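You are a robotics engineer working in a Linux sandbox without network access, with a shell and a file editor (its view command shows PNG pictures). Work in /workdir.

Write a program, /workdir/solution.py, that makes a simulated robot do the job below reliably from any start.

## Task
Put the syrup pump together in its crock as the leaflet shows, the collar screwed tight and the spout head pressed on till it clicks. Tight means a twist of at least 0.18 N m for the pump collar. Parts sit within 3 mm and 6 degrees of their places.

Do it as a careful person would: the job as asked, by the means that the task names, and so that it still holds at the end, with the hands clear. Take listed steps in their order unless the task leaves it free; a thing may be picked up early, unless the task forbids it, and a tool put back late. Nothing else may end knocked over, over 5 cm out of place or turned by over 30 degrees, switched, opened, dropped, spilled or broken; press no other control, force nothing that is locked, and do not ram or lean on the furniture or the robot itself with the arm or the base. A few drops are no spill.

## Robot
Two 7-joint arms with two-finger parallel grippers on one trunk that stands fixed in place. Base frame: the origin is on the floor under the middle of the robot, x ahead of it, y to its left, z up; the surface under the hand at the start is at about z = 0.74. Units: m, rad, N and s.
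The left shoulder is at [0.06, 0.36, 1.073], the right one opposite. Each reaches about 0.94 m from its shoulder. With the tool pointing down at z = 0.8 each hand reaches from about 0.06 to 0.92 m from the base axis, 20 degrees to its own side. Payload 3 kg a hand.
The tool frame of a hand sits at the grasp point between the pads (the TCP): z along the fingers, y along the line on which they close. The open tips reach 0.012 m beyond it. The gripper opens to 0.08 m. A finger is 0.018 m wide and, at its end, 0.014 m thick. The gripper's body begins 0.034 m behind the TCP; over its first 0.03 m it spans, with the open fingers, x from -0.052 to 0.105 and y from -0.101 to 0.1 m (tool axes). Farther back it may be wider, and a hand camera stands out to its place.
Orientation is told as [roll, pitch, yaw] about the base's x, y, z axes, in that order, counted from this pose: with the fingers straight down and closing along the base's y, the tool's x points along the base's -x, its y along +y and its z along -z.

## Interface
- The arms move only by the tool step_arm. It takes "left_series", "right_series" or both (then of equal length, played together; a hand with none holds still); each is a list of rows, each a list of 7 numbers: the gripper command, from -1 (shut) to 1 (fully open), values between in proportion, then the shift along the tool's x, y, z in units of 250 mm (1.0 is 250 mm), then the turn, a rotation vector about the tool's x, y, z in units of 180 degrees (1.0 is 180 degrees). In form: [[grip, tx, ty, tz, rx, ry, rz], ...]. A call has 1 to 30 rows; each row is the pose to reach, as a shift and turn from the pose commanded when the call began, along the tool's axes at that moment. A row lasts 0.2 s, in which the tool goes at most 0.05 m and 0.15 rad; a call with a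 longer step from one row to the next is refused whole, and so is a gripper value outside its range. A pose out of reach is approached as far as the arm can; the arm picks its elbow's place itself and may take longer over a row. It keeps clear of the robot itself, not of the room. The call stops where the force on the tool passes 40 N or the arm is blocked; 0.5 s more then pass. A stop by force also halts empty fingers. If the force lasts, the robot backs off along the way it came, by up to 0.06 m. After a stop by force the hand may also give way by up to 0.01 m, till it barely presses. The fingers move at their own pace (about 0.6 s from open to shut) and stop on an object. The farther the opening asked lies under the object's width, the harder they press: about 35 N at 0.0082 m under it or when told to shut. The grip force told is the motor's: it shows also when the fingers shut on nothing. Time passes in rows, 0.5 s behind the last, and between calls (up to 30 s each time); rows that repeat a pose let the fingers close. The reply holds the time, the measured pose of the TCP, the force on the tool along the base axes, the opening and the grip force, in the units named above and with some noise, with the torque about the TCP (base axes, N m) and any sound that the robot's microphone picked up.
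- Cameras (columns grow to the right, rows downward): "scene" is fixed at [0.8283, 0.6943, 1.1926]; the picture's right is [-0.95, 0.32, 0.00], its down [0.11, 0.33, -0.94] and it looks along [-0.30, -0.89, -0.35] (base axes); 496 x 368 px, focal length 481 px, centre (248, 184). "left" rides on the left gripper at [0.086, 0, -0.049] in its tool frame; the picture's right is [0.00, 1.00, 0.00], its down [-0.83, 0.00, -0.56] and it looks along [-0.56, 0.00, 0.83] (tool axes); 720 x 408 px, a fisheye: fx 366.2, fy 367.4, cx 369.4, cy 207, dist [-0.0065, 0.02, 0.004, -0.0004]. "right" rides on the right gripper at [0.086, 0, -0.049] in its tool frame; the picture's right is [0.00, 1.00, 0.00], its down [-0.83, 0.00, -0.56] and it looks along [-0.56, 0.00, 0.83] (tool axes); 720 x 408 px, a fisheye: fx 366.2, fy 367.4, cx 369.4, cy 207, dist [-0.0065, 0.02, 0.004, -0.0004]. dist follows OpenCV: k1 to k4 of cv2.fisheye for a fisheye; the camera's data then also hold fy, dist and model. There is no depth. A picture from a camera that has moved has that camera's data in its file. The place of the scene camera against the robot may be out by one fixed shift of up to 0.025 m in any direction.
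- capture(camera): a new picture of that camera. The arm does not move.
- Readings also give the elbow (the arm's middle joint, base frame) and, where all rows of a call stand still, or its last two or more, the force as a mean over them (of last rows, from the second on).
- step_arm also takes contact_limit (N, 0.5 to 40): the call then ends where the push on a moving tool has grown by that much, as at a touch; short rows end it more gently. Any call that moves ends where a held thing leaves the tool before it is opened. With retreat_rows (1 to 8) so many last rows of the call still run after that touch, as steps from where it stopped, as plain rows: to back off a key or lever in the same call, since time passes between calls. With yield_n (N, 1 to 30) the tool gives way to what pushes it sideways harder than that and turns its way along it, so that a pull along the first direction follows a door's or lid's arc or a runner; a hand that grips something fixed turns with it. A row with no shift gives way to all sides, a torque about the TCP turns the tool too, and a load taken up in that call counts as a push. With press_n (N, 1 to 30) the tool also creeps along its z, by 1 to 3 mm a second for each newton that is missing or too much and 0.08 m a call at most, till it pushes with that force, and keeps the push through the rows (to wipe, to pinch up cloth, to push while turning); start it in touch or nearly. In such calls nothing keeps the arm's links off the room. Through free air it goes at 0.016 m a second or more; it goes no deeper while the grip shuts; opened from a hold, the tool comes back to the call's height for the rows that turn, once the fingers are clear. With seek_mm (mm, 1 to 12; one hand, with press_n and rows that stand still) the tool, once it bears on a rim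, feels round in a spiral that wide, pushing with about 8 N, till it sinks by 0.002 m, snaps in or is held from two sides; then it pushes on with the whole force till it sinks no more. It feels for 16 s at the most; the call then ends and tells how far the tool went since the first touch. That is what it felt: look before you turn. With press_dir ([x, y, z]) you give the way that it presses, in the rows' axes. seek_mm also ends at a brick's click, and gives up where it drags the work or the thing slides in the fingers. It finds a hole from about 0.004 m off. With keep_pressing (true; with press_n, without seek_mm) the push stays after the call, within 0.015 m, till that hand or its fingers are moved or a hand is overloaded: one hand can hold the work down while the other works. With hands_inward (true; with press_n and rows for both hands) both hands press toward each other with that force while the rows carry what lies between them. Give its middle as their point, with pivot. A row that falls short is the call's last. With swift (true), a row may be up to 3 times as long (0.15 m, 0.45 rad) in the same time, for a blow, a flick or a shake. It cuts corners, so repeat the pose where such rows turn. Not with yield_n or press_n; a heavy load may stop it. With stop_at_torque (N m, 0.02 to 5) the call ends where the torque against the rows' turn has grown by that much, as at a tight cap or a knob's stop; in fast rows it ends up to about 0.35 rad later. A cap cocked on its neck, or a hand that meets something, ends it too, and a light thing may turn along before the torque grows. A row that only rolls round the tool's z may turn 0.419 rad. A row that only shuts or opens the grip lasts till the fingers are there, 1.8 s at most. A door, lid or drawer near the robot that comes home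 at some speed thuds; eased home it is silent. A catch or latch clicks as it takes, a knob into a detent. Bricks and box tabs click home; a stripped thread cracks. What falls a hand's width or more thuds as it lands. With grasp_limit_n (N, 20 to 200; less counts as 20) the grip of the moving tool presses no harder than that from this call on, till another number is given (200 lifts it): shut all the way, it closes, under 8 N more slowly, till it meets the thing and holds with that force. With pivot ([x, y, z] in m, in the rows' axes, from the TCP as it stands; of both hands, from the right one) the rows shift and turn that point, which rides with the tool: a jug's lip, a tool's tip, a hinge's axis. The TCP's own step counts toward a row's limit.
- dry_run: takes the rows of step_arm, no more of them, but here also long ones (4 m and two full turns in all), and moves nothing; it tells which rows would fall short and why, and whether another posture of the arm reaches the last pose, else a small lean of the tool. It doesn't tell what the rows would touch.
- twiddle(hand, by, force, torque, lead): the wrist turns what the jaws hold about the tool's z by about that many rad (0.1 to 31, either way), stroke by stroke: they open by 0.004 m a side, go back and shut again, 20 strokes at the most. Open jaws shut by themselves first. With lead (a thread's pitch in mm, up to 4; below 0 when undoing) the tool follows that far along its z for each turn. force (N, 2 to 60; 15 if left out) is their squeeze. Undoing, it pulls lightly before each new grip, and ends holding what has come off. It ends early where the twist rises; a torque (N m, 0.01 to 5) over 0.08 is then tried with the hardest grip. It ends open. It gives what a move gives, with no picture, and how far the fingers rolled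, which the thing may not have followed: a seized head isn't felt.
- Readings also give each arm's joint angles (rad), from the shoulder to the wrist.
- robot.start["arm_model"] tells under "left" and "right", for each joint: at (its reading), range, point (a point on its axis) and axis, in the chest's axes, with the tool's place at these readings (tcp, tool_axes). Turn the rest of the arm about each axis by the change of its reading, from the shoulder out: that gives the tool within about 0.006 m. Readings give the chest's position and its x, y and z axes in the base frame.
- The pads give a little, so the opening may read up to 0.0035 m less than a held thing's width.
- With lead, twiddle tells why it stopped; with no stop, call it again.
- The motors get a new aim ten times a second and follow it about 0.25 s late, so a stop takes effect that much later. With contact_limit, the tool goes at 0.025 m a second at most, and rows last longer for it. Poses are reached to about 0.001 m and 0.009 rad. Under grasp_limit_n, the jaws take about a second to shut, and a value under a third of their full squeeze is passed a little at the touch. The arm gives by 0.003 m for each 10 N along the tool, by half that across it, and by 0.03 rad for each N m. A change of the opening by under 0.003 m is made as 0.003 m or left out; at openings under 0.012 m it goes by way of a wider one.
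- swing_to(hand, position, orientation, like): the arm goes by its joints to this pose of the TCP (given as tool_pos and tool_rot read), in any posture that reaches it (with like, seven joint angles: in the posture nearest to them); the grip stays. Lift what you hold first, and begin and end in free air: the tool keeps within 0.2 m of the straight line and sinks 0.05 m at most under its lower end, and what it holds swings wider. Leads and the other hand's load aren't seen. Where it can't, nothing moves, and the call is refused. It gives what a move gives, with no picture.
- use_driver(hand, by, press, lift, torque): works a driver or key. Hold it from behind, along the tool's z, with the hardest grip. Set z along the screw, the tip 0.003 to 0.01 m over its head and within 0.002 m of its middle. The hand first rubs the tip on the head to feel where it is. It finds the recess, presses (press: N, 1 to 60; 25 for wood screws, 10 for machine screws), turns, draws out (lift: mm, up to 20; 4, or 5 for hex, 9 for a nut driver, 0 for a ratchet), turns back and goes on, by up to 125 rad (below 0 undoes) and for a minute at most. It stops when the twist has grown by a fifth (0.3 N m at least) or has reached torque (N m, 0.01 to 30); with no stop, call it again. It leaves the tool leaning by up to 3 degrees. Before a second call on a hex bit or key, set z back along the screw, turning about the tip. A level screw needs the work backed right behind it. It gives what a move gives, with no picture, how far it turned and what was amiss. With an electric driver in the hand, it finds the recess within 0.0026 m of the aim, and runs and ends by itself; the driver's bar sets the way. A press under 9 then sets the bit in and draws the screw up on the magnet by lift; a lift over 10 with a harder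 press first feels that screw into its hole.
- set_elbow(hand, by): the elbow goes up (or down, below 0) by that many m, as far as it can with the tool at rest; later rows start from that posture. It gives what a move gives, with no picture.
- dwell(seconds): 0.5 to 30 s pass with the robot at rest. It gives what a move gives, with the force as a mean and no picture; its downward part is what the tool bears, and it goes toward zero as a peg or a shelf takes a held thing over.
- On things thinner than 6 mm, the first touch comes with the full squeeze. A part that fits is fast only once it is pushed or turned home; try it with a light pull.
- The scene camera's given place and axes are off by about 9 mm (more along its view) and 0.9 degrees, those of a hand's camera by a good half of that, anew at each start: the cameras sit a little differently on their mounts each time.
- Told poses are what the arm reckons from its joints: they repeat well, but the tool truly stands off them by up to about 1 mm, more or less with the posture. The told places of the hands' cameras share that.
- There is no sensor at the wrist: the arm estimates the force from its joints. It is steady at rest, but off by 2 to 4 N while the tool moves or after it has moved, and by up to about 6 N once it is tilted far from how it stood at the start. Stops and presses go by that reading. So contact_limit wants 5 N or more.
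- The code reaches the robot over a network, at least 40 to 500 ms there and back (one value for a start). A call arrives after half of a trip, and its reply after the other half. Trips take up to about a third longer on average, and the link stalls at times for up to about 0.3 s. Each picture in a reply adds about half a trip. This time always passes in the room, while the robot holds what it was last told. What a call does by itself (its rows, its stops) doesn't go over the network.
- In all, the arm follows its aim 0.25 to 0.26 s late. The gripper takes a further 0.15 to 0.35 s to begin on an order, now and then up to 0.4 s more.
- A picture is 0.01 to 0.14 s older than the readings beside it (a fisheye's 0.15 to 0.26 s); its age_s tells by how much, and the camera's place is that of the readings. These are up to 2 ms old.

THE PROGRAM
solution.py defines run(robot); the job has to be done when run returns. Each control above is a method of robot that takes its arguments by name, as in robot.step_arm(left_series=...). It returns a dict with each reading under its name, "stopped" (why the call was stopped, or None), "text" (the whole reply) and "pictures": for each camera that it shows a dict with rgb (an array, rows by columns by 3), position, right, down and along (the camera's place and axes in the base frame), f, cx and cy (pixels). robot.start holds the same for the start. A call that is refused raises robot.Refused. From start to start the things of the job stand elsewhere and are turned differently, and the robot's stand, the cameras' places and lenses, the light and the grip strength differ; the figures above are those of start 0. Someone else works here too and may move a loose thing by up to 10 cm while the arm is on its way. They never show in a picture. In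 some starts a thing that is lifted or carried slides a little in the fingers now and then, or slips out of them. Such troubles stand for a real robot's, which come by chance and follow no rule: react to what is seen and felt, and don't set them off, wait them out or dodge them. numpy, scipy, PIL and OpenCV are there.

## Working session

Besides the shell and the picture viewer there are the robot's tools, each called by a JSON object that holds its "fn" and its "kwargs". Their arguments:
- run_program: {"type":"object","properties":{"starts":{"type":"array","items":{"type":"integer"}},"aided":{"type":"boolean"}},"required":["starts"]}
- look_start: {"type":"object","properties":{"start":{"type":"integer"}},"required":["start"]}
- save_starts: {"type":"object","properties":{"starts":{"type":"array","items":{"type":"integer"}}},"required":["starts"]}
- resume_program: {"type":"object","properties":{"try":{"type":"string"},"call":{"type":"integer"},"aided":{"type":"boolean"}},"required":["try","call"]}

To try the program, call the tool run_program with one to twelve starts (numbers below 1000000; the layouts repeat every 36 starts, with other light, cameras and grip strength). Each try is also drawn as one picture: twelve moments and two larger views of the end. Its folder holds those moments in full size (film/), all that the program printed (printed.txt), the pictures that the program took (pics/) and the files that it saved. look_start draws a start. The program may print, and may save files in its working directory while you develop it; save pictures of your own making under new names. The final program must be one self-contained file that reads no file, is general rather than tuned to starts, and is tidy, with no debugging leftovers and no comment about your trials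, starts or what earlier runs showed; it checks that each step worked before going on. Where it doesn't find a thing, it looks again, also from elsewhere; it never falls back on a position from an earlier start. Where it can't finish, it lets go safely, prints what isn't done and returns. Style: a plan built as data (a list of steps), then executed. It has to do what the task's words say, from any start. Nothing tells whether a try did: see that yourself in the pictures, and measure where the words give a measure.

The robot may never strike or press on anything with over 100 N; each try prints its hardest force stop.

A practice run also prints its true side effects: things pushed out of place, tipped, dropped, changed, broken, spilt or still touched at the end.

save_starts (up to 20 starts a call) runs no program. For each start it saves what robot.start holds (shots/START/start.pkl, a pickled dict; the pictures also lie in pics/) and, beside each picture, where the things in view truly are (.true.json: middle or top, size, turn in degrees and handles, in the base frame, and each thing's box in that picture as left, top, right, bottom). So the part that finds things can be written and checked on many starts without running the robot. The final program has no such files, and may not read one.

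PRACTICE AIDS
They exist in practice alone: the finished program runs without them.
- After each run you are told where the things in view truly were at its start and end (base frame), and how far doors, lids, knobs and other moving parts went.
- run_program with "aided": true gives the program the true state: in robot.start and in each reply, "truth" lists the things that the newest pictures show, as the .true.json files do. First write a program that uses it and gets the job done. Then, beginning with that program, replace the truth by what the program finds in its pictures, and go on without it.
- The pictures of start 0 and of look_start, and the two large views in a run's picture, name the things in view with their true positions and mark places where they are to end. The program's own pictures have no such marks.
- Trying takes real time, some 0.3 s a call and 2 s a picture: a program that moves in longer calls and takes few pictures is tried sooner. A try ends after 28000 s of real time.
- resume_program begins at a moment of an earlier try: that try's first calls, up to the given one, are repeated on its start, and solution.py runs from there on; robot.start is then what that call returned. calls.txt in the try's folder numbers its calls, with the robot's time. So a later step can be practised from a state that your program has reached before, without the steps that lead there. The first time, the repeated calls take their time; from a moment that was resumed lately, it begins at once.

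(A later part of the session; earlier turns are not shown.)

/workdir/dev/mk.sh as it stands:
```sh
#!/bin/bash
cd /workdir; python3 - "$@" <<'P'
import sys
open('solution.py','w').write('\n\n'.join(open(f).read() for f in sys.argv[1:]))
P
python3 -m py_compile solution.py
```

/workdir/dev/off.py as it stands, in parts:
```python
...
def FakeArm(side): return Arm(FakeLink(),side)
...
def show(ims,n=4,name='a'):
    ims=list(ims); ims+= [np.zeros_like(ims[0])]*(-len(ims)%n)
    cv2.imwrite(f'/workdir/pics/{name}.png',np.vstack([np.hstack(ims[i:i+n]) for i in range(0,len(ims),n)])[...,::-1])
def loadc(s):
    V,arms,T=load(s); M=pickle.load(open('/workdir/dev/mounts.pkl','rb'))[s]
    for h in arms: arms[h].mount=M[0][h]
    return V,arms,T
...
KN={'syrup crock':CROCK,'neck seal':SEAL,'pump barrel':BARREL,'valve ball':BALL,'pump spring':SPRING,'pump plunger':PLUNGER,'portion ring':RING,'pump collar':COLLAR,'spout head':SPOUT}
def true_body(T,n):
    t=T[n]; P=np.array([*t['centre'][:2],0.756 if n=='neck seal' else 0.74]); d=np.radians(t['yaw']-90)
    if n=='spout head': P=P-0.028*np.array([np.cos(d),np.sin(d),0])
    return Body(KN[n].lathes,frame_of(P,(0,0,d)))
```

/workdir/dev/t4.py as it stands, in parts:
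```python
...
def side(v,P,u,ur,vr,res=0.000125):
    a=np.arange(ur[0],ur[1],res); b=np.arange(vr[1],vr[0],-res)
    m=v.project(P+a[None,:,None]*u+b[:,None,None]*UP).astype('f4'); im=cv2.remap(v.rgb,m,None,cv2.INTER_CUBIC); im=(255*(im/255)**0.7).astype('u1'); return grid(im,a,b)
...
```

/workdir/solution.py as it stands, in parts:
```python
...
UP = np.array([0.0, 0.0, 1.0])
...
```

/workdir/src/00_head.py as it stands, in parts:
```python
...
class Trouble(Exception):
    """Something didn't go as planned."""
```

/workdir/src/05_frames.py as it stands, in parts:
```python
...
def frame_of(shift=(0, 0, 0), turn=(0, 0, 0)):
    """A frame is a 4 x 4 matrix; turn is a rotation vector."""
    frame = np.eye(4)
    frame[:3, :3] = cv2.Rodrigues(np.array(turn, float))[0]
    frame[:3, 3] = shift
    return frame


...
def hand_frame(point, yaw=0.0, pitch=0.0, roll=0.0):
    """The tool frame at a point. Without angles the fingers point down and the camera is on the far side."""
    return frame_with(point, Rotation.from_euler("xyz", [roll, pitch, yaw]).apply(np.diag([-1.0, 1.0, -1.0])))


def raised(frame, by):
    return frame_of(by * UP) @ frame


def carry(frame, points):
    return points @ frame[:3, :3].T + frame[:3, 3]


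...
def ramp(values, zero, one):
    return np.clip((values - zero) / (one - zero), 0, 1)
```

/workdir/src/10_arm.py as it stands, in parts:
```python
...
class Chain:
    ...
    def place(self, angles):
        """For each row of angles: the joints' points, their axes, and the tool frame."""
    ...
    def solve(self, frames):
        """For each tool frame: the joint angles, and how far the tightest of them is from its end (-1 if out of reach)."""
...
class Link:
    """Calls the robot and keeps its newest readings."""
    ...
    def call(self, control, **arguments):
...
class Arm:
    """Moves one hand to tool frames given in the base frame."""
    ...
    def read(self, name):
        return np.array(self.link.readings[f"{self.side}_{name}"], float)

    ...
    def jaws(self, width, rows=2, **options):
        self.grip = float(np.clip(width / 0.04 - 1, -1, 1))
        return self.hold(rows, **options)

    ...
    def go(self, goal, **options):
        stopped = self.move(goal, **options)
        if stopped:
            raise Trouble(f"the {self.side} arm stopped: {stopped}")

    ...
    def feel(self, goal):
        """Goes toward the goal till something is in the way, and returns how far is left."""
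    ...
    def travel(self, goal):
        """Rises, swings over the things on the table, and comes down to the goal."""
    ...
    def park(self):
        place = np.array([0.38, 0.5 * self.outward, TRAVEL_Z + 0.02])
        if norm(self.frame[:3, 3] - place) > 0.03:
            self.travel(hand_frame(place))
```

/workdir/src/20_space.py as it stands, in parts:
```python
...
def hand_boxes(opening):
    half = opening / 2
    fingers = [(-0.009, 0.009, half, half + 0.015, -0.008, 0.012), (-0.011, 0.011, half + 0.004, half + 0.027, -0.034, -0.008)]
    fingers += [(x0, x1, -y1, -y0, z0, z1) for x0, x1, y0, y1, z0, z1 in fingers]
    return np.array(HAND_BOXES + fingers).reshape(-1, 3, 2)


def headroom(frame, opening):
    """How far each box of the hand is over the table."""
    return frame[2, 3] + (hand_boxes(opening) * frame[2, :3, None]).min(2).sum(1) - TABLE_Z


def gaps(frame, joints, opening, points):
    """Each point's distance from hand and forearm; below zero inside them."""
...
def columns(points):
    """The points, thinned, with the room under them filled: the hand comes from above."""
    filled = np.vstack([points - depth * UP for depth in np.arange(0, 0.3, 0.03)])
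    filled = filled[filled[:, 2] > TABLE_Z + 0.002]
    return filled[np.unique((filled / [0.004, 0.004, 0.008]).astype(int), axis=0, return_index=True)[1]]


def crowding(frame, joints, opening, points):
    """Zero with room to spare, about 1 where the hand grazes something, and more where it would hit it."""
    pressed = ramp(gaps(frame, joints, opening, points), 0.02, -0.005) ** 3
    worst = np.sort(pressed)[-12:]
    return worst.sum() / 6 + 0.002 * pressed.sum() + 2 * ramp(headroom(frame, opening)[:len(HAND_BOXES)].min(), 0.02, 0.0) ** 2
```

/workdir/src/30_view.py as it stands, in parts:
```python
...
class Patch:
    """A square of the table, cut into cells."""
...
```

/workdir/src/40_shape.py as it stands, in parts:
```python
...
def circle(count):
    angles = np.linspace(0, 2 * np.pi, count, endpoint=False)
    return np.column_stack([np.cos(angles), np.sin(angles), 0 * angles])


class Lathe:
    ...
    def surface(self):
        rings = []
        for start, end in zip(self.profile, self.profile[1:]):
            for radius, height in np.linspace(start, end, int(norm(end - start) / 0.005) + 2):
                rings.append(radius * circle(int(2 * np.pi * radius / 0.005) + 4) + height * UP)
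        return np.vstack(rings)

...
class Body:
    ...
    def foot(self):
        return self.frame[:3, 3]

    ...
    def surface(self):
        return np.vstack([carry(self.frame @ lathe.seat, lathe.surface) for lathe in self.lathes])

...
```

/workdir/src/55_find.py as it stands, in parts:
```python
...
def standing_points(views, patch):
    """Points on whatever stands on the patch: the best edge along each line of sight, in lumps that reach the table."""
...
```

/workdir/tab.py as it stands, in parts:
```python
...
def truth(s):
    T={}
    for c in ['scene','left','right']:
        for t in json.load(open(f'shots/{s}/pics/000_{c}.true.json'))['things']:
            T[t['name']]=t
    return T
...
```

```bash
cd /workdir && sed -i 's/the camera is on the far side/the camera is on the near side/' src/05_frames.py && cat > src/60_plan.py <<'E'
# ---------------------------------------------------------------- the plan


@dataclass(frozen=True)
class Step:
    """How one part is fitted. Heights and widths are in m."""
    kind: Kind
    tips: float  # the fingertips' height over the part's foot
    gape: float  # the jaws' opening around the part
    width: float  # their opening when they hold it
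    seat: float  # the part's foot over the crock's, when it is home
    short: float  # how far over its seat the part is when the hand has lowered it
    finish: str  # "drop", "set down", "screw" or "press"
    soft: bool = False


PLAN = [
    Step(SEAL, tips=0.001, gape=0.058, width=0.018, seat=0.135, short=0.0025, finish="set down", soft=True),
    Step(BARREL, tips=0.1035, gape=0.066, width=0.0445, seat=0.0335, short=0.0015, finish="set down"),
    Step(BALL, tips=0.0025, gape=0.032, width=0.0146, seat=0.055, short=0.091, finish="drop"),
    Step(SPRING, tips=0.038, gape=0.042, width=0.0232, seat=0.060, short=0.050, finish="drop"),
    Step(PLUNGER, tips=0.054, gape=0.036, width=0.011, seat=0.110, short=0.0007, finish="set down"),
    Step(COLLAR, tips=0.0175, gape=0.076, width=0.054, seat=0.1274, short=0.009, finish="screw"),
    Step(RING, tips=0.003, gape=0.044, width=0.0254, seat=0.151, short=0.0, finish="set down"),
    Step(SPOUT, tips=0.0105, gape=0.056, width=0.0342, seat=0.177, short=0.0087, finish="press"),
]
E
cat > src/65_grasp.py <<'E'
# ---------------------------------------------------------------- choosing a grasp

SPINS = np.arange(36) * np.pi / 18
LEANS = np.arange(-6, 7) * 0.15
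HOVER = 0.09


def grips(step):
    """Tool frames in the part's frame, for each spin about its axis and each lean about the jaws' line."""
    return np.array([[hand_frame((step.tips + 0.012 * np.cos(lean) + 0.009 * abs(np.sin(lean))) * UP, spin, lean)
                      for lean in LEANS] for spin in SPINS])


def effort(arm, frames, opening, points):
    """For each tool frame, how awkward it is to come down to it; infinite where the arm can't."""
    flat = frames.reshape(-1, 4, 4)
    angles, slack = arm.chain.solve(flat)
    slack = np.minimum(slack, arm.chain.solve(raised(flat, HOVER))[1] + 0.1)
    joints = arm.chain.place(angles)[0]
    points = points[norm(points[:, :2] - flat[0, :2, 3], axis=1) < 0.35]
    costs = 2 * ramp(slack, 0.5, 0.15) ** 2 + 0.5 * norm(flat[:, :2, 3] - arm.shoulder[:2], axis=1) + 0.2 * np.abs(angles[:, 4])
    for k, frame in enumerate(flat):
        costs[k] += crowding(frame, joints[k], opening, points) if slack[k] > 0.15 else np.inf
    return costs.reshape(frames.shape[:-2])


@dataclass
class Grasp:
    arm: Arm
    taking: np.ndarray  # the tool frame at the part
    held: np.ndarray  # the part's frame in the tool frame
    spin: float  # the part's turn against its seat, as it goes in
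    cost: float


def choose_grasp(arms, step, body, seat, points, failed):
    """The least awkward way to take the body and bring it to its seat, unlike the tool frames that failed."""
    table, options = grips(step), []
    taking = body.frame @ table
    for arm in arms:
        take = effort(arm, taking, step.gape, points) + np.abs(LEANS) * (3 if step.finish in ("screw", "press") else 1)
        for frame in failed:
            take += 4 * ramp(norm(taking[..., :3, :] - frame[:3], axis=(2, 3)), 0.8, 0.2)
        put = effort(arm, raised(seat, step.short) @ table, step.gape, points)
        if step.kind is SPOUT:
            take += (3 * np.sin(SPINS) ** 2 + 0.3 * (np.cos(SPINS) > 0) + np.where(np.abs(np.sin(SPINS)) > 0.55, np.inf, 0))[:, None]
        total = take + (put if step.kind is SPOUT else put.min(0))
        spin, lean = np.unravel_index(total.argmin(), total.shape)
        turn = 0.0 if step.kind is SPOUT else SPINS[put[:, lean].argmin()] - SPINS[spin]
        options.append(Grasp(arm, taking[spin, lean], inv(table[spin, lean]), turn, total[spin, lean]))
    best = min(options, key=lambda grasp: grasp.cost)
    if best.cost == np.inf:
        raise Trouble(f"the {step.kind.name} is out of reach")
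    return best
E
cat > dev/t15.py <<'E'
exec(open('/workdir/dev/off.py').read())
sys.path.insert(0,'/workdir'); from tab import truth
def true_clutter(T):
    P=[]
    for n,t in T.items():
        if n in KN: continue
        sx,sy,sz=t['size']; g=np.stack(np.meshgrid(np.linspace(-sx/2,sx/2,int(sx/.004)+2),np.linspace(-sy/2,sy/2,int(sy/.004)+2)),-1).reshape(-1,2); z=np.full(len(g),sz)
        if 'leaflet' in n: z=sz*np.clip((g[:,1]+sy/2)/0.13,0,1)
        if 'valve rest' in n: z=np.where(g[:,0]>0,0.012,0.016)
        if 'block' in n: z=np.where(g[:,0]<-0.03,0.05,0.022)
        P.append([*t['centre'][:2],t['foot_top_z'][0]]+Rotation.from_euler('z',t['yaw'],degrees=True).apply(np.column_stack([g,z])))
    return np.vstack(P)
def apart(points,bodies):
    return points[cKDTree(np.vstack([b.surface() for b in bodies])).query(points)[0]>0.006]
if __name__=='__main__':
  for s in map(int,sys.argv[1:]):
    T=truth(s); have=glob.glob(f'/tmp/ob{s}.pkl')
    if have:
        V,arms,T=loadc(s); C=standing_points(V[:26],Patch(true_body(T,'syrup crock').foot,0.48,0.0025))
    arms=[FakeArm('left'),FakeArm('right')]; B={k:true_body(T,n) for n,k in KN.items()}; TC=true_clutter(T); C=apart(C,B.values()) if have else TC; out=[]; t0=time.time()
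    for st in PLAN:
        b=B.pop(st.kind); S=np.vstack([o.surface() for o in B.values()]); g=choose_grasp(arms,st,b,raised(B[CROCK].frame,st.seat),columns(np.vstack([S,C])),[])
        q,sl=g.arm.chain.solve(g.taking[None]); gap=gaps(g.taking,g.arm.chain.place(q)[0][0],st.gape,columns(np.vstack([S,TC]))).min()
        out.append(f"{st.kind.name[-4:]} {g.arm.side[0]} c{g.cost:.1f} g{gap*1e3:.0f}"+(f" t{np.degrees(np.arccos(-g.taking[2,2])):.0f}" if g.taking[2,2]>-.999 else ''))
    print(s,'*' if have else ' ',' | '.join(out),f'{time.time()-t0:.0f}s',flush=True)
E
python3 dev/t15.py $(seq 0 17) > /tmp/a0 & python3 dev/t15.py $(seq 18 35) > /tmp/a1; wait; cat /tmp/a0 /tmp/a1
```

```text
0   seal r c1.2 g6 | rrel r c1.7 g26 t43 | ball l c0.8 g13 | ring l c0.8 g30 | nger r c0.7 g30 | llar r c0.6 g10 | ring r c0.6 g25 | head l c0.7 g30 13s
1   seal l c1.2 g6 | rrel l c1.0 g30 t9 | ball l c0.6 g21 | ring l c0.7 g30 | nger l c0.6 g30 | llar l c0.7 g30 | ring r c0.7 g10 | head r c0.6 g30 28s
2 * seal r c1.2 g5 t9 | rrel r c0.7 g26 | ball l c2.0 g8 t34 | ring l c0.8 g30 | nger r c0.5 g23 | llar r c0.5 g30 | ring r c0.6 g30 | head l c1.0 g30 22s
3   seal l c1.3 g5 | rrel l c0.7 g30 | ball l c1.1 g30 t9 | ring l c1.2 g7 t17 | nger r c0.7 g20 | llar r c0.6 g30 | ring l c0.6 g29 | head l c0.6 g30 25s
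4   seal l c1.1 g5 | rrel l c0.8 g30 t9 | ball r c0.7 g11 | ring l c1.3 g9 t26 | nger l c0.5 g30 | llar l c0.6 g11 | ring r c0.6 g26 | head r c0.6 g30 29s
5 * seal l c0.9 g6 | rrel l c0.8 g30 | ball r c2.7 g-6 t17 | ring r c1.0 g4 t9 | nger l c0.6 g22 | llar l c0.7 g30 | ring l c0.6 g30 | head l c1.0 g30 24s
6 * seal l c0.8 g6 | rrel r c0.8 g30 | ball l c1.4 g-6 | ring r c0.7 g22 | nger l c0.7 g30 | llar l c0.7 g25 | ring r c0.6 g20 | head r c1.1 g26 24s
7 * seal l c0.9 g5 | rrel l c0.8 g23 | ball l c0.7 g27 | ring l c0.8 g30 t9 | nger l c0.6 g19 | llar r c0.7 g22 | ring l c0.6 g19 | head l c0.7 g30 26s
8 * seal l c0.9 g6 | rrel l c1.6 g30 t34 | ball l c0.8 g25 | ring r c1.5 g9 t26 | nger l c0.6 g13 | llar r c0.6 g30 | ring r c1.2 g7 t17 | head r c1.0 g26 28s
9   seal r c1.2 g5 | rrel r c0.7 g30 | ball r c0.8 g12 | ring l c0.8 g30 | nger r c0.7 g14 | llar l c0.7 g30 | ring r c0.6 g17 | head r c2.8 g-1 t9 26s
10   seal l c1.2 g6 | rrel l c0.8 g30 | ball l c2.8 g-6 t17 | ring r c0.7 g26 | nger r c0.7 g11 | llar r c0.5 g26 | ring l c0.6 g30 | head l c1.2 g4 25s
11 * seal l c1.0 g5 | rrel l c0.8 g30 | ball l c0.7 g24 | ring l c0.7 g30 | nger r c0.8 g5 | llar r c0.5 g30 | ring r c0.6 g30 | head r c0.5 g30 18s
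12 * seal l c1.1 g5 | rrel l c1.1 g30 t9 | ball l c0.7 g21 | ring l c0.7 g26 | nger l c1.0 g14 t17 | llar r c0.6 g17 | ring l c0.6 g30 | head l c2.1 g-4 25s
13 * seal r c1.1 g5 | rrel l c1.9 g26 t43 | ball l c1.8 g-4 | ring l c3.0 g-3 t43 | nger l c0.6 g30 | llar r c0.7 g26 | ring l c0.7 g30 | head r c1.1 g9 19s
14   seal l c1.3 g6 | rrel l c1.2 g30 t17 | ball l c0.8 g27 | ring r c0.6 g30 | nger r c0.9 g27 t9 | llar l c0.7 g30 | ring r c0.6 g30 | head r c0.7 g28 17s
15   seal l c1.2 g6 | rrel l c1.2 g30 t17 | ball l c0.7 g30 | ring l c1.6 g8 t34 | nger r c1.1 g9 t17 | llar r c0.6 g22 | ring l c0.7 g13 | head l c0.6 g30 29s
16   seal l c1.4 g3 | rrel r c0.7 g30 | ball l c0.8 g24 | ring l c0.8 g23 | nger r c0.7 g14 | llar r c0.5 g30 | ring r c1.2 g6 t17 | head l c1.6 g11 27s
17   seal l c1.1 g6 | rrel r c0.6 g30 | ball r c0.6 g23 | ring l c0.7 g17 | nger l c0.6 g22 | llar r c0.6 g30 | ring r c0.5 g30 | head r c0.6 g30 13s
18 * seal r c1.3 g3 | rrel l c0.8 g30 | ball l c1.2 g7 t17 | ring l c0.8 g30 | nger r c0.7 g11 | llar r c0.6 g8 | ring l c0.7 g29 | head l c1.1 g30 19s
19   seal l c1.2 g6 | rrel r c0.7 g22 | ball l c1.8 g27 t34 | ring r c0.7 g30 | nger l c0.7 g30 | llar r c0.6 g30 | ring r c1.1 g8 t17 | head l c0.7 g30 23s
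20   seal l c1.1 g6 | rrel l c1.5 g30 t34 | ball l c0.8 g12 | ring l c1.2 g7 t17 | nger l c0.6 g30 | llar r c0.7 g30 | ring l c1.6 g2 t17 | head l c0.6 g30 36s
21 * seal r c0.9 g6 | rrel r c0.9 g30 t9 | ball r c0.6 g12 | ring r c0.7 g30 | nger l c0.9 g15 t17 | llar r c0.6 g30 | ring r c0.6 g18 | head r c0.5 g30 26s
22 * seal r c0.9 g6 | rrel l c0.7 g30 | ball l c4.4 g-9 t34 | ring l c0.8 g30 | nger r c0.5 g26 | llar r c0.5 g30 | ring r c0.8 g6 | head r c0.8 g30 24s
23   seal r c1.1 g6 | rrel l c1.1 g30 t17 | ball r c2.3 g-3 t17 | ring r c1.2 g8 t17 | nger r c0.9 g30 | llar l c0.7 g30 | ring r c0.5 g26 | head l c0.7 g30 37s
24 * seal l c0.9 g5 | rrel r c0.8 g19 | ball r c1.3 g0 t9 | ring r c0.9 g5 | nger r c0.6 g30 | llar r c0.6 g17 | ring r c0.6 g30 | head l c0.8 g30 27s
25   seal r c1.2 g6 | rrel l c0.7 g30 | ball r c0.8 g11 | ring l c0.6 g20 | nger r c0.6 g30 | llar r c0.7 g22 | ring l c0.6 g25 | head r c0.6 g30 17s
26   seal r c1.2 g6 | rrel r c0.7 g30 | ball l c0.7 g14 | ring r c0.7 g24 | nger r c1.1 g12 t17 | llar r c0.8 g30 | ring r c0.7 g30 t9 | head l c0.7 g30 34s
27   seal l c1.4 g4 t9 | rrel l c0.8 g30 | ball l c0.7 g30 | ring l c1.0 g17 t9 | nger l c0.7 g30 | llar r c0.6 g30 | ring l c0.6 g30 | head r c0.6 g30 19s
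28   seal l c1.2 g6 | rrel l c0.7 g30 | ball r c0.8 g12 | ring l c0.8 g30 | nger l c0.6 g30 | llar r c0.6 g30 | ring l c2.1 g-2 t17 | head r c0.6 g30 11s
29 * seal r c1.1 g6 | rrel r c0.7 g30 | ball r c1.5 g5 t17 | ring r c1.3 g9 t17 | nger r c0.5 g30 | llar r c0.6 g25 | ring l c0.7 g28 | head l c0.9 g30 25s
30   seal l c1.2 g6 | rrel l c1.3 g30 t26 | ball l c0.7 g24 | ring l c0.7 g30 | nger l c0.7 g30 | llar r c0.6 g30 | ring l c0.6 g22 | head l c1.1 g10 21s
31   seal r c1.2 g6 | rrel r c0.7 g30 | ball r c0.7 g21 | ring l c0.8 g30 | nger r c0.6 g15 | llar r c0.6 g26 | ring r c0.8 g9 | head r c0.5 g30 25s
32 * seal r c1.5 g5 t17 | rrel l c0.7 g30 | ball l c1.8 g7 | ring l c0.6 g15 | nger l c0.6 g17 | llar r c1.2 g30 t9 | ring l c0.6 g30 | head r c1.8 g27 t9 20s
33   seal l c1.2 g6 | rrel r c0.8 g30 | ball l c0.6 g22 | ring r c0.7 g30 | nger r c0.6 g21 | llar l c0.6 g30 | ring r c1.1 g5 t9 | head r c1.0 g14 32s
34 * seal l c0.8 g6 | rrel l c0.8 g30 | ball r c2.6 g-5 t17 | ring l c0.7 g20 | nger l c0.9 g5 | llar r c0.5 g30 | ring r c0.7 g9 | head l c0.7 g30 26s
35   seal l c1.4 g3 | rrel r c0.7 g28 | ball l c0.8 g30 | ring r c1.1 g30 t17 | nger r c0.7 g14 | llar r c0.8 g11 | ring r c0.6 g21 | head r c0.6 g30 14s
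```

```bash
cd /workdir && cat > dev/t16.py <<'E'
exec(open('/workdir/dev/t15.py').read().split("if __name__")[0])
ims=[]
for a in sys.argv[1:]:
    s,k=map(int,a.split(':')); T=truth(s); have=glob.glob(f'/tmp/ob{s}.pkl')
    if have:
        V,arms,T=loadc(s); C=standing_points(V[:26],Patch(true_body(T,'syrup crock').foot,0.48,0.0025))
    arms=[FakeArm('left'),FakeArm('right')]; B={k:true_body(T,n) for n,k in KN.items()}; TC=true_clutter(T); C=apart(C,B.values()) if have else TC
    for st in PLAN[:k+1]: b=B.pop(st.kind)
    S=np.vstack([o.surface() for o in B.values()]); pts=columns(np.vstack([S,C])); g=choose_grasp(arms,st,b,raised(B[CROCK].frame,st.seat),pts,[])
    q,sl=g.arm.chain.solve(g.taking[None]); tp=columns(np.vstack([S,TC])); J=g.arm.chain.place(q)[0][0]; gap=gaps(g.taking,J,st.gape,tp); ge=gaps(g.taking,J,st.gape,pts)
    im=np.zeros((400,400,3),'u1'); px=lambda p:((b.foot[:2]-p[...,:2])*1400+200)[...,::-1].astype(int)
    def dots(P,col,r):
        for p,c in zip(px(P),col): cv2.circle(im,tuple(map(int,p)),r,tuple(map(int,c)),-1)
    tp0=tp[np.argsort(tp[:,2])]; dots(tp0,np.repeat(np.clip((tp0[:,2:]-0.72)*1500,0,150),3,1),2)
    P=np.vstack([C,b.surface()]); P=P[np.argsort(P[:,2])]
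    if have: dots(P,cv2.applyColorMap((np.sqrt(np.clip((P[:,2]-0.74)/0.28,0,1))*255).astype('u1')[:,None],cv2.COLORMAP_TURBO)[:,0,::-1],1)
    else: dots(b.surface(),[(0,0,255)]*9999,1)
    dots(tp[gap<0],[(255,0,255)]*9999,2)
    for box in hand_boxes(st.gape):
        c=np.stack(np.meshgrid(*box),-1).reshape(-1,3); cv2.polylines(im,[cv2.convexHull(px(carry(g.taking,c)))],True,(255,255,255))
    w=carry(inv(g.taking),tp[gap.argmin()]); cv2.putText(im,f'{a} true {gap.min()*1e3:.0f} est {ge.min()*1e3:.0f} {(w*1e3).round()} sl{sl[0]:.2f}',(3,14),0,0.45,(255,255,0)); ims.append(im)
show(ims,4)
E
python3 dev/t16.py 5:2 6:2 10:2 13:2 22:2 23:2 34:2 24:2 9:7 12:7 13:3 28:6
```

```text
(no output)
```

View /workdir/pics/a.png

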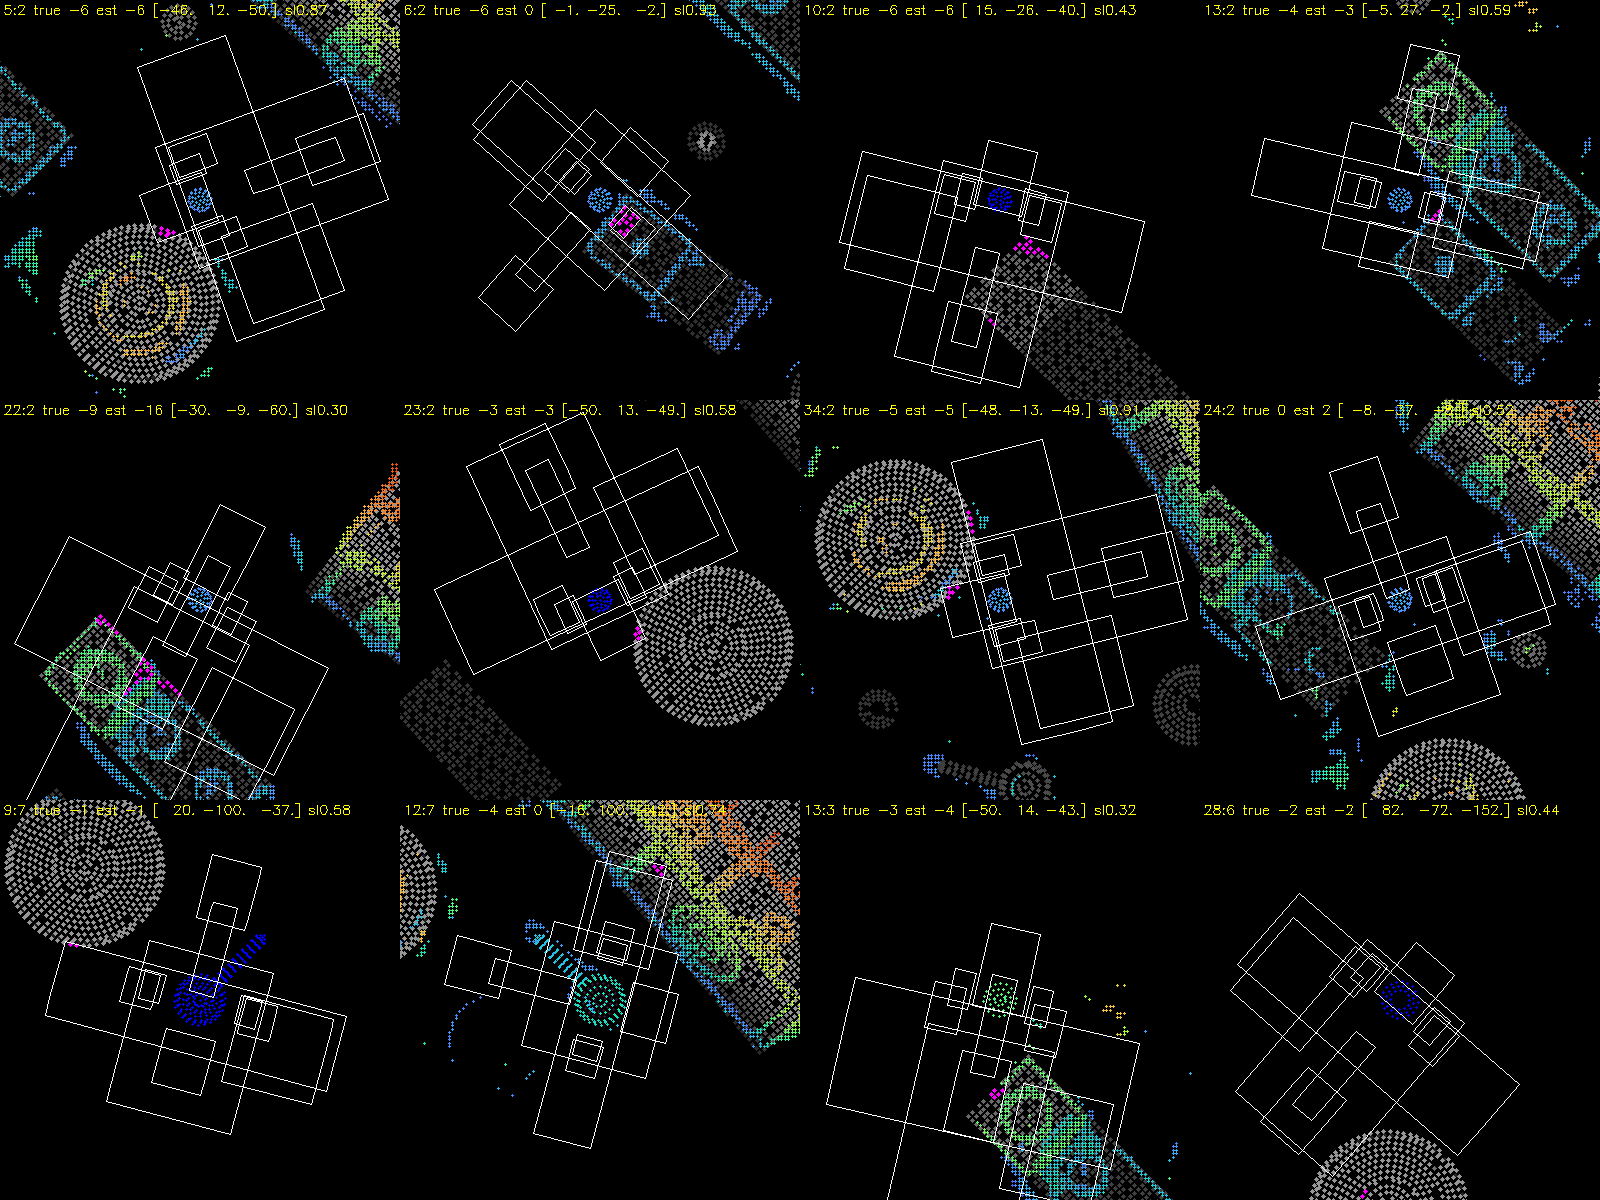

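```bash
cd /workdir && grep -E "^(4) " tab.txt | head -20; cat > dev/e9.py <<'E'
def run(robot):
    link=Link(robot); l,r=Arm(link,'left'),Arm(link,'right'); l.park(); r.park()
    a=l; a.jaws(0.03)
    for yaw,lean,roll in [(0,0,0),(0,-0.4,0),(0,-0.55,0),(0,-0.75,0),(0,-1.0,0),(-3.0,0.6,0),(-3.0,0.9,0),(-3.0,1.05,0),(-3.0,1.25,0),(-1.57,0,0.6),(-1.57,0,1.0),(-3.0,1.0,0.25)]:
        f=hand_frame([0.60,0.50,0.74],yaw,lean,roll); h=headroom(f,0.03); f=raised(f,-h.min())
        try:
            a.travel(raised(f,0.03)); left=a.feel(raised(f,-0.012)); print(yaw,lean,roll,'box',h.argmin(),'model gap at touch',(headroom(a.frame,0.03)*1e3).round(1),round(left,4),a.read('wrist_force'),a.read('moment'),a.read('joint angles'),link.readings['clock'])
            a.go(raised(a.frame,0.03))
        except Trouble as t: print(t)
    a.park()
E
dev/mk.sh src/0*.py src/10_arm.py src/20_space.py dev/e9.py
```

```text
4 [0.57, 0.205, 0.765] [0.17, 0.06, 0.05] -90.0 0 [0.74, 0.79] 
4 [0.626, 0.558, 0.754] [0.091, 0.091, 0.029] -90.0 0 [0.74, 0.769] 
4 [0.508, 0.516, 0.747] [0.058, 0.058, 0.015] -90.0 0 [0.74, 0.755] 
4 [0.489, 0.115, 0.759] [0.041, 0.041, 0.006] -79.0 0 [0.756, 0.762] 
4 [0.368, 0.515, 0.771] [0.053, 0.003, 0.052] -90.0 0 [0.745, 0.797] 
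4 [0.451, -0.214, 0.747] [0.026, 0.026, 0.015] -31.0 0 [0.74, 0.755] 
4 [0.47, 0.351, 0.796] [0.045, 0.045, 0.112] 50.0 0 [0.74, 0.852] 
4 [0.428, 0.009, 0.752] [0.055, 0.055, 0.024] -13.0 0 [0.74, 0.764] 
4 [0.411, 0.086, 0.779] [0.025, 0.025, 0.079] -30.0 0 [0.74, 0.819] 
4 [0.581, -0.089, 0.765] [0.024, 0.023, 0.05] 151.0 0 [0.74, 0.79] 
4 [0.544, -0.242, 0.755] [0.036, 0.092, 0.031] -88.0 0 [0.74, 0.771] 
4 [0.55, 0.0, 0.809] [0.112, 0.112, 0.138] -90.0 0 [0.74, 0.878] 
4 [0.854, 0.028, 0.873] [0.42, 0.193, 0.265] -83.0 0 [0.74, 1.005] 
4 [0.412, 0.515, 0.771] [0.053, 0.003, 0.052] -90.0 0 [0.745, 0.797] 
4 [0.524, -0.119, 0.748] [0.016, 0.016, 0.016] -144.0 0 [0.74, 0.756] 
4 [0.483, 0.146, 0.75] [0.12, 0.05, 0.021] -79.0 0 [0.74, 0.761] 
```

{"fn": "look_start", "kwargs": {"start": 4}}

```text
clock: 0.0
left_tool_pos: [0.584, 0.2644, 1.0489]
left_tool_rot: [0.0, 0.0, -0.002]
left_wrist_force: [0.0, 0.0, 0.0]
left_moment: [0.0, 0.0, 0.0]
left_opening: 0.0799
left_gripper_force: 0.0
left_joint angles: [0.134, -0.021, 0.044, 2.154, 0.002, 1.009, 0.178]
left_elbow: [0.134, 0.346, 1.3909]
right_tool_pos: [0.6305, -0.2584, 1.084]
right_tool_rot: [0.0, 0.0, 0.0]
right_wrist_force: [0.0, 0.0, 0.0]
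right_moment: [0.0, 0.0, 0.0]
right_opening: 0.0799
right_gripper_force: 0.0
right_joint angles: [0.089, 0.086, 0.089, 1.927, -0.009, 1.127, 0.182]
right_elbow: [0.1681, -0.3431, 1.3809]
chest position: [0.0001, 0.0001, 1.0729]
chest axes: [[1.0, -0.0004, 0.0], [0.0004, 1.0, 0.0], [0.0, 0.0, 1.0]]
pictures: runs/026_start4/pics/000_scene.png, runs/026_start4/pics/000_right.png, runs/026_start4/pics/000_left.png
```

```bash
cd /workdir && grep -E "^(24) " tab.txt; sed -i 's/\[0.60,0.50,0.74\]/[0.79,0.30,0.74]/' dev/e9.py; dev/mk.sh src/0*.py src/10_arm.py src/20_space.py dev/e9.py
```

```text
24 [0.791, 0.057, 0.765] [0.17, 0.06, 0.05] -135.0 0 [0.74, 0.79] 
24 [0.562, 0.09, 0.759] [0.041, 0.041, 0.006] -146.0 0 [0.756, 0.762] 
24 [0.489, -0.205, 0.747] [0.026, 0.026, 0.015] 140.0 0 [0.74, 0.755] 
24 [0.715, -0.011, 0.796] [0.045, 0.045, 0.112] 30.0 0 [0.74, 0.852] 
24 [0.524, -0.128, 0.752] [0.055, 0.055, 0.024] -52.0 0 [0.74, 0.764] 
24 [0.587, -0.217, 0.779] [0.025, 0.025, 0.079] 86.0 0 [0.74, 0.819] 
24 [0.756, -0.129, 0.765] [0.024, 0.023, 0.05] 149.0 0 [0.74, 0.79] 
24 [0.442, -0.007, 0.755] [0.036, 0.092, 0.031] 174.0 0 [0.74, 0.771] 
24 [0.636, -0.071, 0.809] [0.112, 0.112, 0.138] -135.0 0 [0.74, 0.878] 
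24 [0.842, -0.267, 0.873] [0.42, 0.193, 0.265] -129.0 0 [0.74, 1.005] 
24 [0.792, -0.037, 0.748] [0.016, 0.016, 0.016] 139.0 0 [0.74, 0.756] 
24 [0.588, 0.107, 0.75] [0.12, 0.05, 0.021] -146.0 0 [0.74, 0.761] 
```

{"fn": "run_program", "kwargs": {"starts": [24], "aided": true}}

```text
start 24: the program ran to its end; ended at 176 s after 75 calls; force stops 0; side effects: none; picture: runs/027_start24/film.png
truly, at the start (base frame, m): neck seal middle [0.562, 0.09, 0.759], turned -146.0 degrees; pump barrel middle [0.715, -0.011, 0.796], turned 30.0 degrees; valve ball middle [0.792, -0.037, 0.748], turned 139.0 degrees; pump spring middle [0.756, -0.129, 0.765], turned 149.0 degrees; pump plunger middle [0.587, -0.217, 0.779], turned 86.0 degrees; portion ring middle [0.489, -0.205, 0.747], turned 140.0 degrees; pump collar middle [0.524, -0.128, 0.752], turned -52.0 degrees; spout head middle [0.442, -0.007, 0.755], turned 174.0 degrees; syrup crock middle [0.636, -0.071, 0.809], turned -135.0 degrees; valve rest middle [0.588, 0.107, 0.75], turned -146.0 degrees; syrup pump leaflet middle [0.842, -0.267, 0.873], turned -129.0 degrees; drying block middle [0.791, 0.057, 0.765], turned -135.0 degrees
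truly, at the end (base frame, m): neck seal middle [0.562, 0.09, 0.759], turned -146.0 degrees; pump barrel middle [0.715, -0.011, 0.796], turned 30.0 degrees; valve ball middle [0.792, -0.037, 0.748], turned 139.0 degrees; pump spring middle [0.756, -0.129, 0.765], turned 149.0 degrees; pump plunger middle [0.587, -0.217, 0.779], turned 86.0 degrees; portion ring middle [0.489, -0.205, 0.747], turned 140.0 degrees; pump collar middle [0.524, -0.128, 0.752], turned -52.0 degrees; spout head middle [0.442, -0.007, 0.755], turned 174.0 degrees
0 0 0 box 6 model gap at touch [ 46.3  51.2  54.4  74.3 102.2 122.2   0.3  20.3   0.3  20.3] 0.0123 [-1.3  0.2  1.3] [ 0.    0.   -0.03] [ 0.065  1.018  0.024  1.326 -0.03   0.799  0.096] 18.0
0 -0.4 0 box 6 model gap at touch [ 38.   58.6  11.2  41.2  80.1 105.4   0.3  18.    0.4  18.1] 0.0124 [-2.6 -0.3 -0.2] [-0.05  0.09  0.1 ] [ 0.094  0.923 -0.019  1.672 -0.096  0.15   0.173] 30.9
0 -0.55 0 box 2 model gap at touch [33.4 59.2 -6.5 26.2 67.9 94.4  0.6 16.5  0.6 16.5] 0.0058 [-1.  -0.1 -1.9] [-0.12 -0.03  0.  ] [ 0.147  0.942 -0.089  1.735 -0.129 -0.086  0.248] 43.5
0 -0.75 0 box 2 model gap at touch [ 41.3  73.5 -13.1  22.1  65.5  92.9  16.6  29.9  16.3  29.5] 0.0012 [-1.3  0.4 -2.3] [-0.1  -0.01  0.01] [ 0.283  0.974 -0.264  1.794 -0.185 -0.36   0.414] 54.1
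0 -1.0 0 box 2 model gap at touch [ 58.5  95.7 -12.1  24.   67.7  93.7  43.7  52.9  43.7  52.9] 0.001 [-1.8 -0.2 -2.3] [-0.09 -0.27  0.1 ] [ 1.04   1.37  -1.04   1.642  2.731  0.422 -1.616] 67.8
-3.0 0.6 0 box 6 model gap at touch [31.3 17.5 89.5 77.7 63.5 90.1  0.3 15.6  0.3 15.7] 0.0123 [-1.3  1.3 -2. ] [-0.24  0.06 -0.23] [ 0.274  0.967 -0.286  1.709 -0.529 -0.11  -2.278] 81.9
-3.0 0.9 0 box 1 model gap at touch [19.5 -2.4 95.6 69.  34.9 61.5  0.2 11.1  0.2 11.1] 0.0095 [-2.   0.4 -3.1] [-0.04 -0.23  0.03] [-2.000e-03  9.480e-01  6.600e-02  1.524e+00 -2.466e+00  2.860e-01
 -5.830e-01] 94.5
-3.0 1.05 0 box 1 model gap at touch [ 21.6  -3.6 104.6  71.1  27.7  53.2   9.2  17.4   9.2  17.4] 0.0084 [-0.7  1.8 -3.4] [-0.31 -0.02 -0.15] [-0.077  0.918  0.183  1.627 -2.665  0.511 -0.464] 107.2
-3.0 1.25 0 box 1 model gap at touch [ 26.   -2.6 114.8  73.9  20.4  43.9  22.6  27.2  22.6  27.1] 0.009 [-1.2 -0.6 -3.4] [-0.04 -0.44  0.14] [ 0.037  0.883  0.086  1.726 -2.777  0.75  -0.258] 119.5
-1.57 0 0.6 box 0 model gap at touch [-3.700e+00  4.900e+01  5.140e+01  7.300e+01  7.530e+01  1.347e+02
  2.540e+01  4.420e+01  1.000e-01  9.800e+00] 0.0083 [-1.2  0.5 -1.2] [-0.11  0.05 -0.06] [ 0.157  0.925 -0.117  1.763 -0.216 -0.143 -1.237] 134.3
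-1.57 0 1.0 box 0 model gap at touch [ -7.3  67.6  69.5  87.8  71.7 146.5  67.8  82.   30.   30.7] 0.0046 [-0.4 -0.2 -2.7] [-0.08 -0.12 -0.06] [ 1.1    1.459 -1.115  1.67   2.704  0.469 -3.049] 150.0
-3.0 1.0 0.25 box 1 model gap at touch [  8.6  -4.2 100.5  70.3  24.8  60.6  10.1  19.5   4.1  11.4] 0.0075 [-1.1 -0.4 -2.1] [-0.02 -0.11 -0.03] [-0.88   1.487  1.054  1.599 -2.84   0.45  -1.363] 167.9
```

```bash
cd /workdir && cat > dev/e9.py <<'E'
import pickle
def run(robot):
    link=Link(robot); l,r=Arm(link,'left'),Arm(link,'right'); l.park(); r.park()
    a=l; a.jaws(0.03)
    for yaw,lean,tw in [(0,-0.65,0),(0,-0.8,0),(0,-0.95,0),(-0.7,-1.1,0),(-0.7,-1.3,0),(-0.7,-1.1,0.5),(-3.0,1.2,0.28),(-3.0,1.2,-0.28),(-3.0,1.2,0.6),(-3.0,1.2,1.0)]:
        f=hand_frame([0.79,0.30,0.74],yaw,lean)@frame_of(turn=(0,0,tw)); h=headroom(f,0.03); f=raised(f,-h.min())
        try:
            a.travel(raised(f,0.01)); left=a.feel(raised(f,-0.04)); print(yaw,lean,tw,'box',h.argmin(),'gap',(headroom(a.frame,0.03)*1e3).round(1)[:7].tolist(),round(left,4),a.frame[2].round(4))
            a.go(raised(a.frame,0.03))
        except Trouble as t: print(t)
    a.park(); out=[]
    # the right camera looks at the left hand
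    for yaw,lean in ((0,0),(-1.57,0),(1.57,0),(1.57,-0.9),(1.57,0.9)):
        a.travel(hand_frame([0.55,0.12,1.05],yaw,lean))
        if not out: r.travel(hand_frame([0.55,-0.10,1.08],1.57,-0.9))
        p=link.call('capture',camera='right')['pictures']['right']; out.append((p,r.frame,a.frame))
    pickle.dump(out,open('h.pkl','wb'))
E
dev/mk.sh src/0*.py src/10_arm.py src/20_space.py dev/e9.py
```

```text
(no output)
```

{"fn": "run_program", "kwargs": {"starts": [24], "aided": true}}

```text
start 24: the program crashed; ended at 188 s after 83 calls; force stops 2, the hardest at 40 N; side effects: none; picture: runs/028_start24/film.png
truly, at the start (base frame, m): neck seal middle [0.562, 0.09, 0.759], turned -146.0 degrees; pump barrel middle [0.715, -0.011, 0.796], turned 30.0 degrees; valve ball middle [0.792, -0.037, 0.748], turned 139.0 degrees; pump spring middle [0.756, -0.129, 0.765], turned 149.0 degrees; pump plunger middle [0.587, -0.217, 0.779], turned 86.0 degrees; portion ring middle [0.489, -0.205, 0.747], turned 140.0 degrees; pump collar middle [0.524, -0.128, 0.752], turned -52.0 degrees; spout head middle [0.442, -0.007, 0.755], turned 174.0 degrees; syrup crock middle [0.636, -0.071, 0.809], turned -135.0 degrees; valve rest middle [0.588, 0.107, 0.75], turned -146.0 degrees; syrup pump leaflet middle [0.842, -0.267, 0.873], turned -129.0 degrees; drying block middle [0.791, 0.057, 0.765], turned -135.0 degrees
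truly, at the end (base frame, m): neck seal middle [0.562, 0.09, 0.759], turned -146.0 degrees; pump barrel middle [0.715, -0.011, 0.796], turned 30.0 degrees; valve ball middle [0.792, -0.037, 0.748], turned 139.0 degrees; pump spring middle [0.756, -0.129, 0.765], turned 149.0 degrees; pump plunger middle [0.587, -0.217, 0.779], turned 86.0 degrees; portion ring middle [0.489, -0.205, 0.747], turned 140.0 degrees; pump collar middle [0.524, -0.128, 0.752], turned -52.0 degrees; spout head middle [0.442, -0.007, 0.755], turned 174.0 degrees; syrup crock middle [0.636, -0.071, 0.809], turned -135.0 degrees; valve rest middle [0.588, 0.107, 0.75], turned -146.0 degrees; syrup pump leaflet middle [0.842, -0.267, 0.873], turned -129.0 degrees; drying block middle [0.791, 0.057, 0.765], turned -135.0 degrees
0 -0.65 0 box 2 gap [32.9, 61.6, -14.3, 19.7, 62.6, 89.4, 3.4] 0.0253 [-0.602  -0.     -0.7985  0.7584]
0 -0.8 0 box 2 gap [42.6, 75.8, -14.8, 20.7, 64.4, 91.6, 19.5] 0.0247 [-0.7132  0.0049 -0.701   0.7743]
0 -0.95 0 box 2 gap [51.3, 87.3, -16.0, 20.1, 64.0, 90.4, 33.9] 0.0232 [-0.8081 -0.     -0.589   0.7882]
-0.7 -1.1 0 box 2 gap [60.7, 99.5, -14.7, 21.2, 64.2, 89.4, 50.3] 0.0248 [-0.8885  0.0009 -0.4589  0.8038]
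-0.7 -1.3 0 box 2 gap [75.2, 116.0, -8.2, 26.1, 66.4, 89.1, 74.2] 0.0315 [-9.622e-01 -8.000e-04 -2.723e-01  8.262e-01]
-0.7 -1.1 0.5 box 2 gap [12.9, 83.8, -16.0, 20.4, 43.9, 99.6, 51.8] 0.0233 [-0.7783  0.4266 -0.4607  0.7979]
-3.0 1.2 0.28 box 1 gap [1.3, -3.3, 107.8, 72.7, 14.3, 24.8, 14.3] 0.0365 [ 0.8944 -0.2585 -0.3651  0.7745]
-3.0 1.2 -0.28 box 1 gap [1.1, -3.8, 107.3, 72.3, 14.1, 56.9, 25.3] 0.0359 [ 0.8944  0.2552 -0.3674  0.7739]
-3.0 1.2 0.6 box 0 gap [-10.2, 11.9, 107.7, 81.3, 21.4, 16.5, 20.8] 0.0292 [ 0.7695 -0.5225 -0.3673  0.7878]
-3.0 1.2 1.0 box 0 gap [-9.7, 43.1, 106.3, 95.5, 43.6, 21.1, 37.1] 0.0297 [ 0.5047 -0.7804 -0.3691  0.8095]
Traceback (most recent call last):
  File "solution.py", line 298, in run
    a.travel(hand_frame([0.55,0.12,1.05],yaw,lean))
    ~~~~~~~~^^^^^^^^^^^^^^^^^^^^^^^^^^^^^^^^^^^^^^^
  File "solution.py", line 217, in travel
    self.rise()
    ~~~~~~~~~^^
  File "solution.py", line 213, in rise
    self.go(self.overhead(self.frame)[0])
    ~~~~~~~^^^^^^^^^^^^^^^^^^^^^^^^^^^^^^
  File "solution.py", line 181, in go
    raise Trouble(f"the {self.side} arm stopped: {stopped}")
<run_path>.Trouble: the left arm stopped: it fell short
```

```bash
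cd /workdir && ls runs/028_start24; cut -c1-260 runs/028_start24/calls.txt | grep -n -iE "stop|short" | head -40; tail -12 runs/028_start24/calls.txt | cut -c1-250
```

```text
calls.txt
film
film.png
pics
printed.txt
solution.py
72 155.9 s swing_to
73 157.2 s step_arm
74 157.6 s capture
75 159.0 s step_arm
76 164.2 s swing_to
77 167.5 s step_arm
78 167.9 s capture
79 170.9 s step_arm
80 179.2 s swing_to
81 183.4 s step_arm
82 183.8 s capture
83 187.4 s step_arm
```

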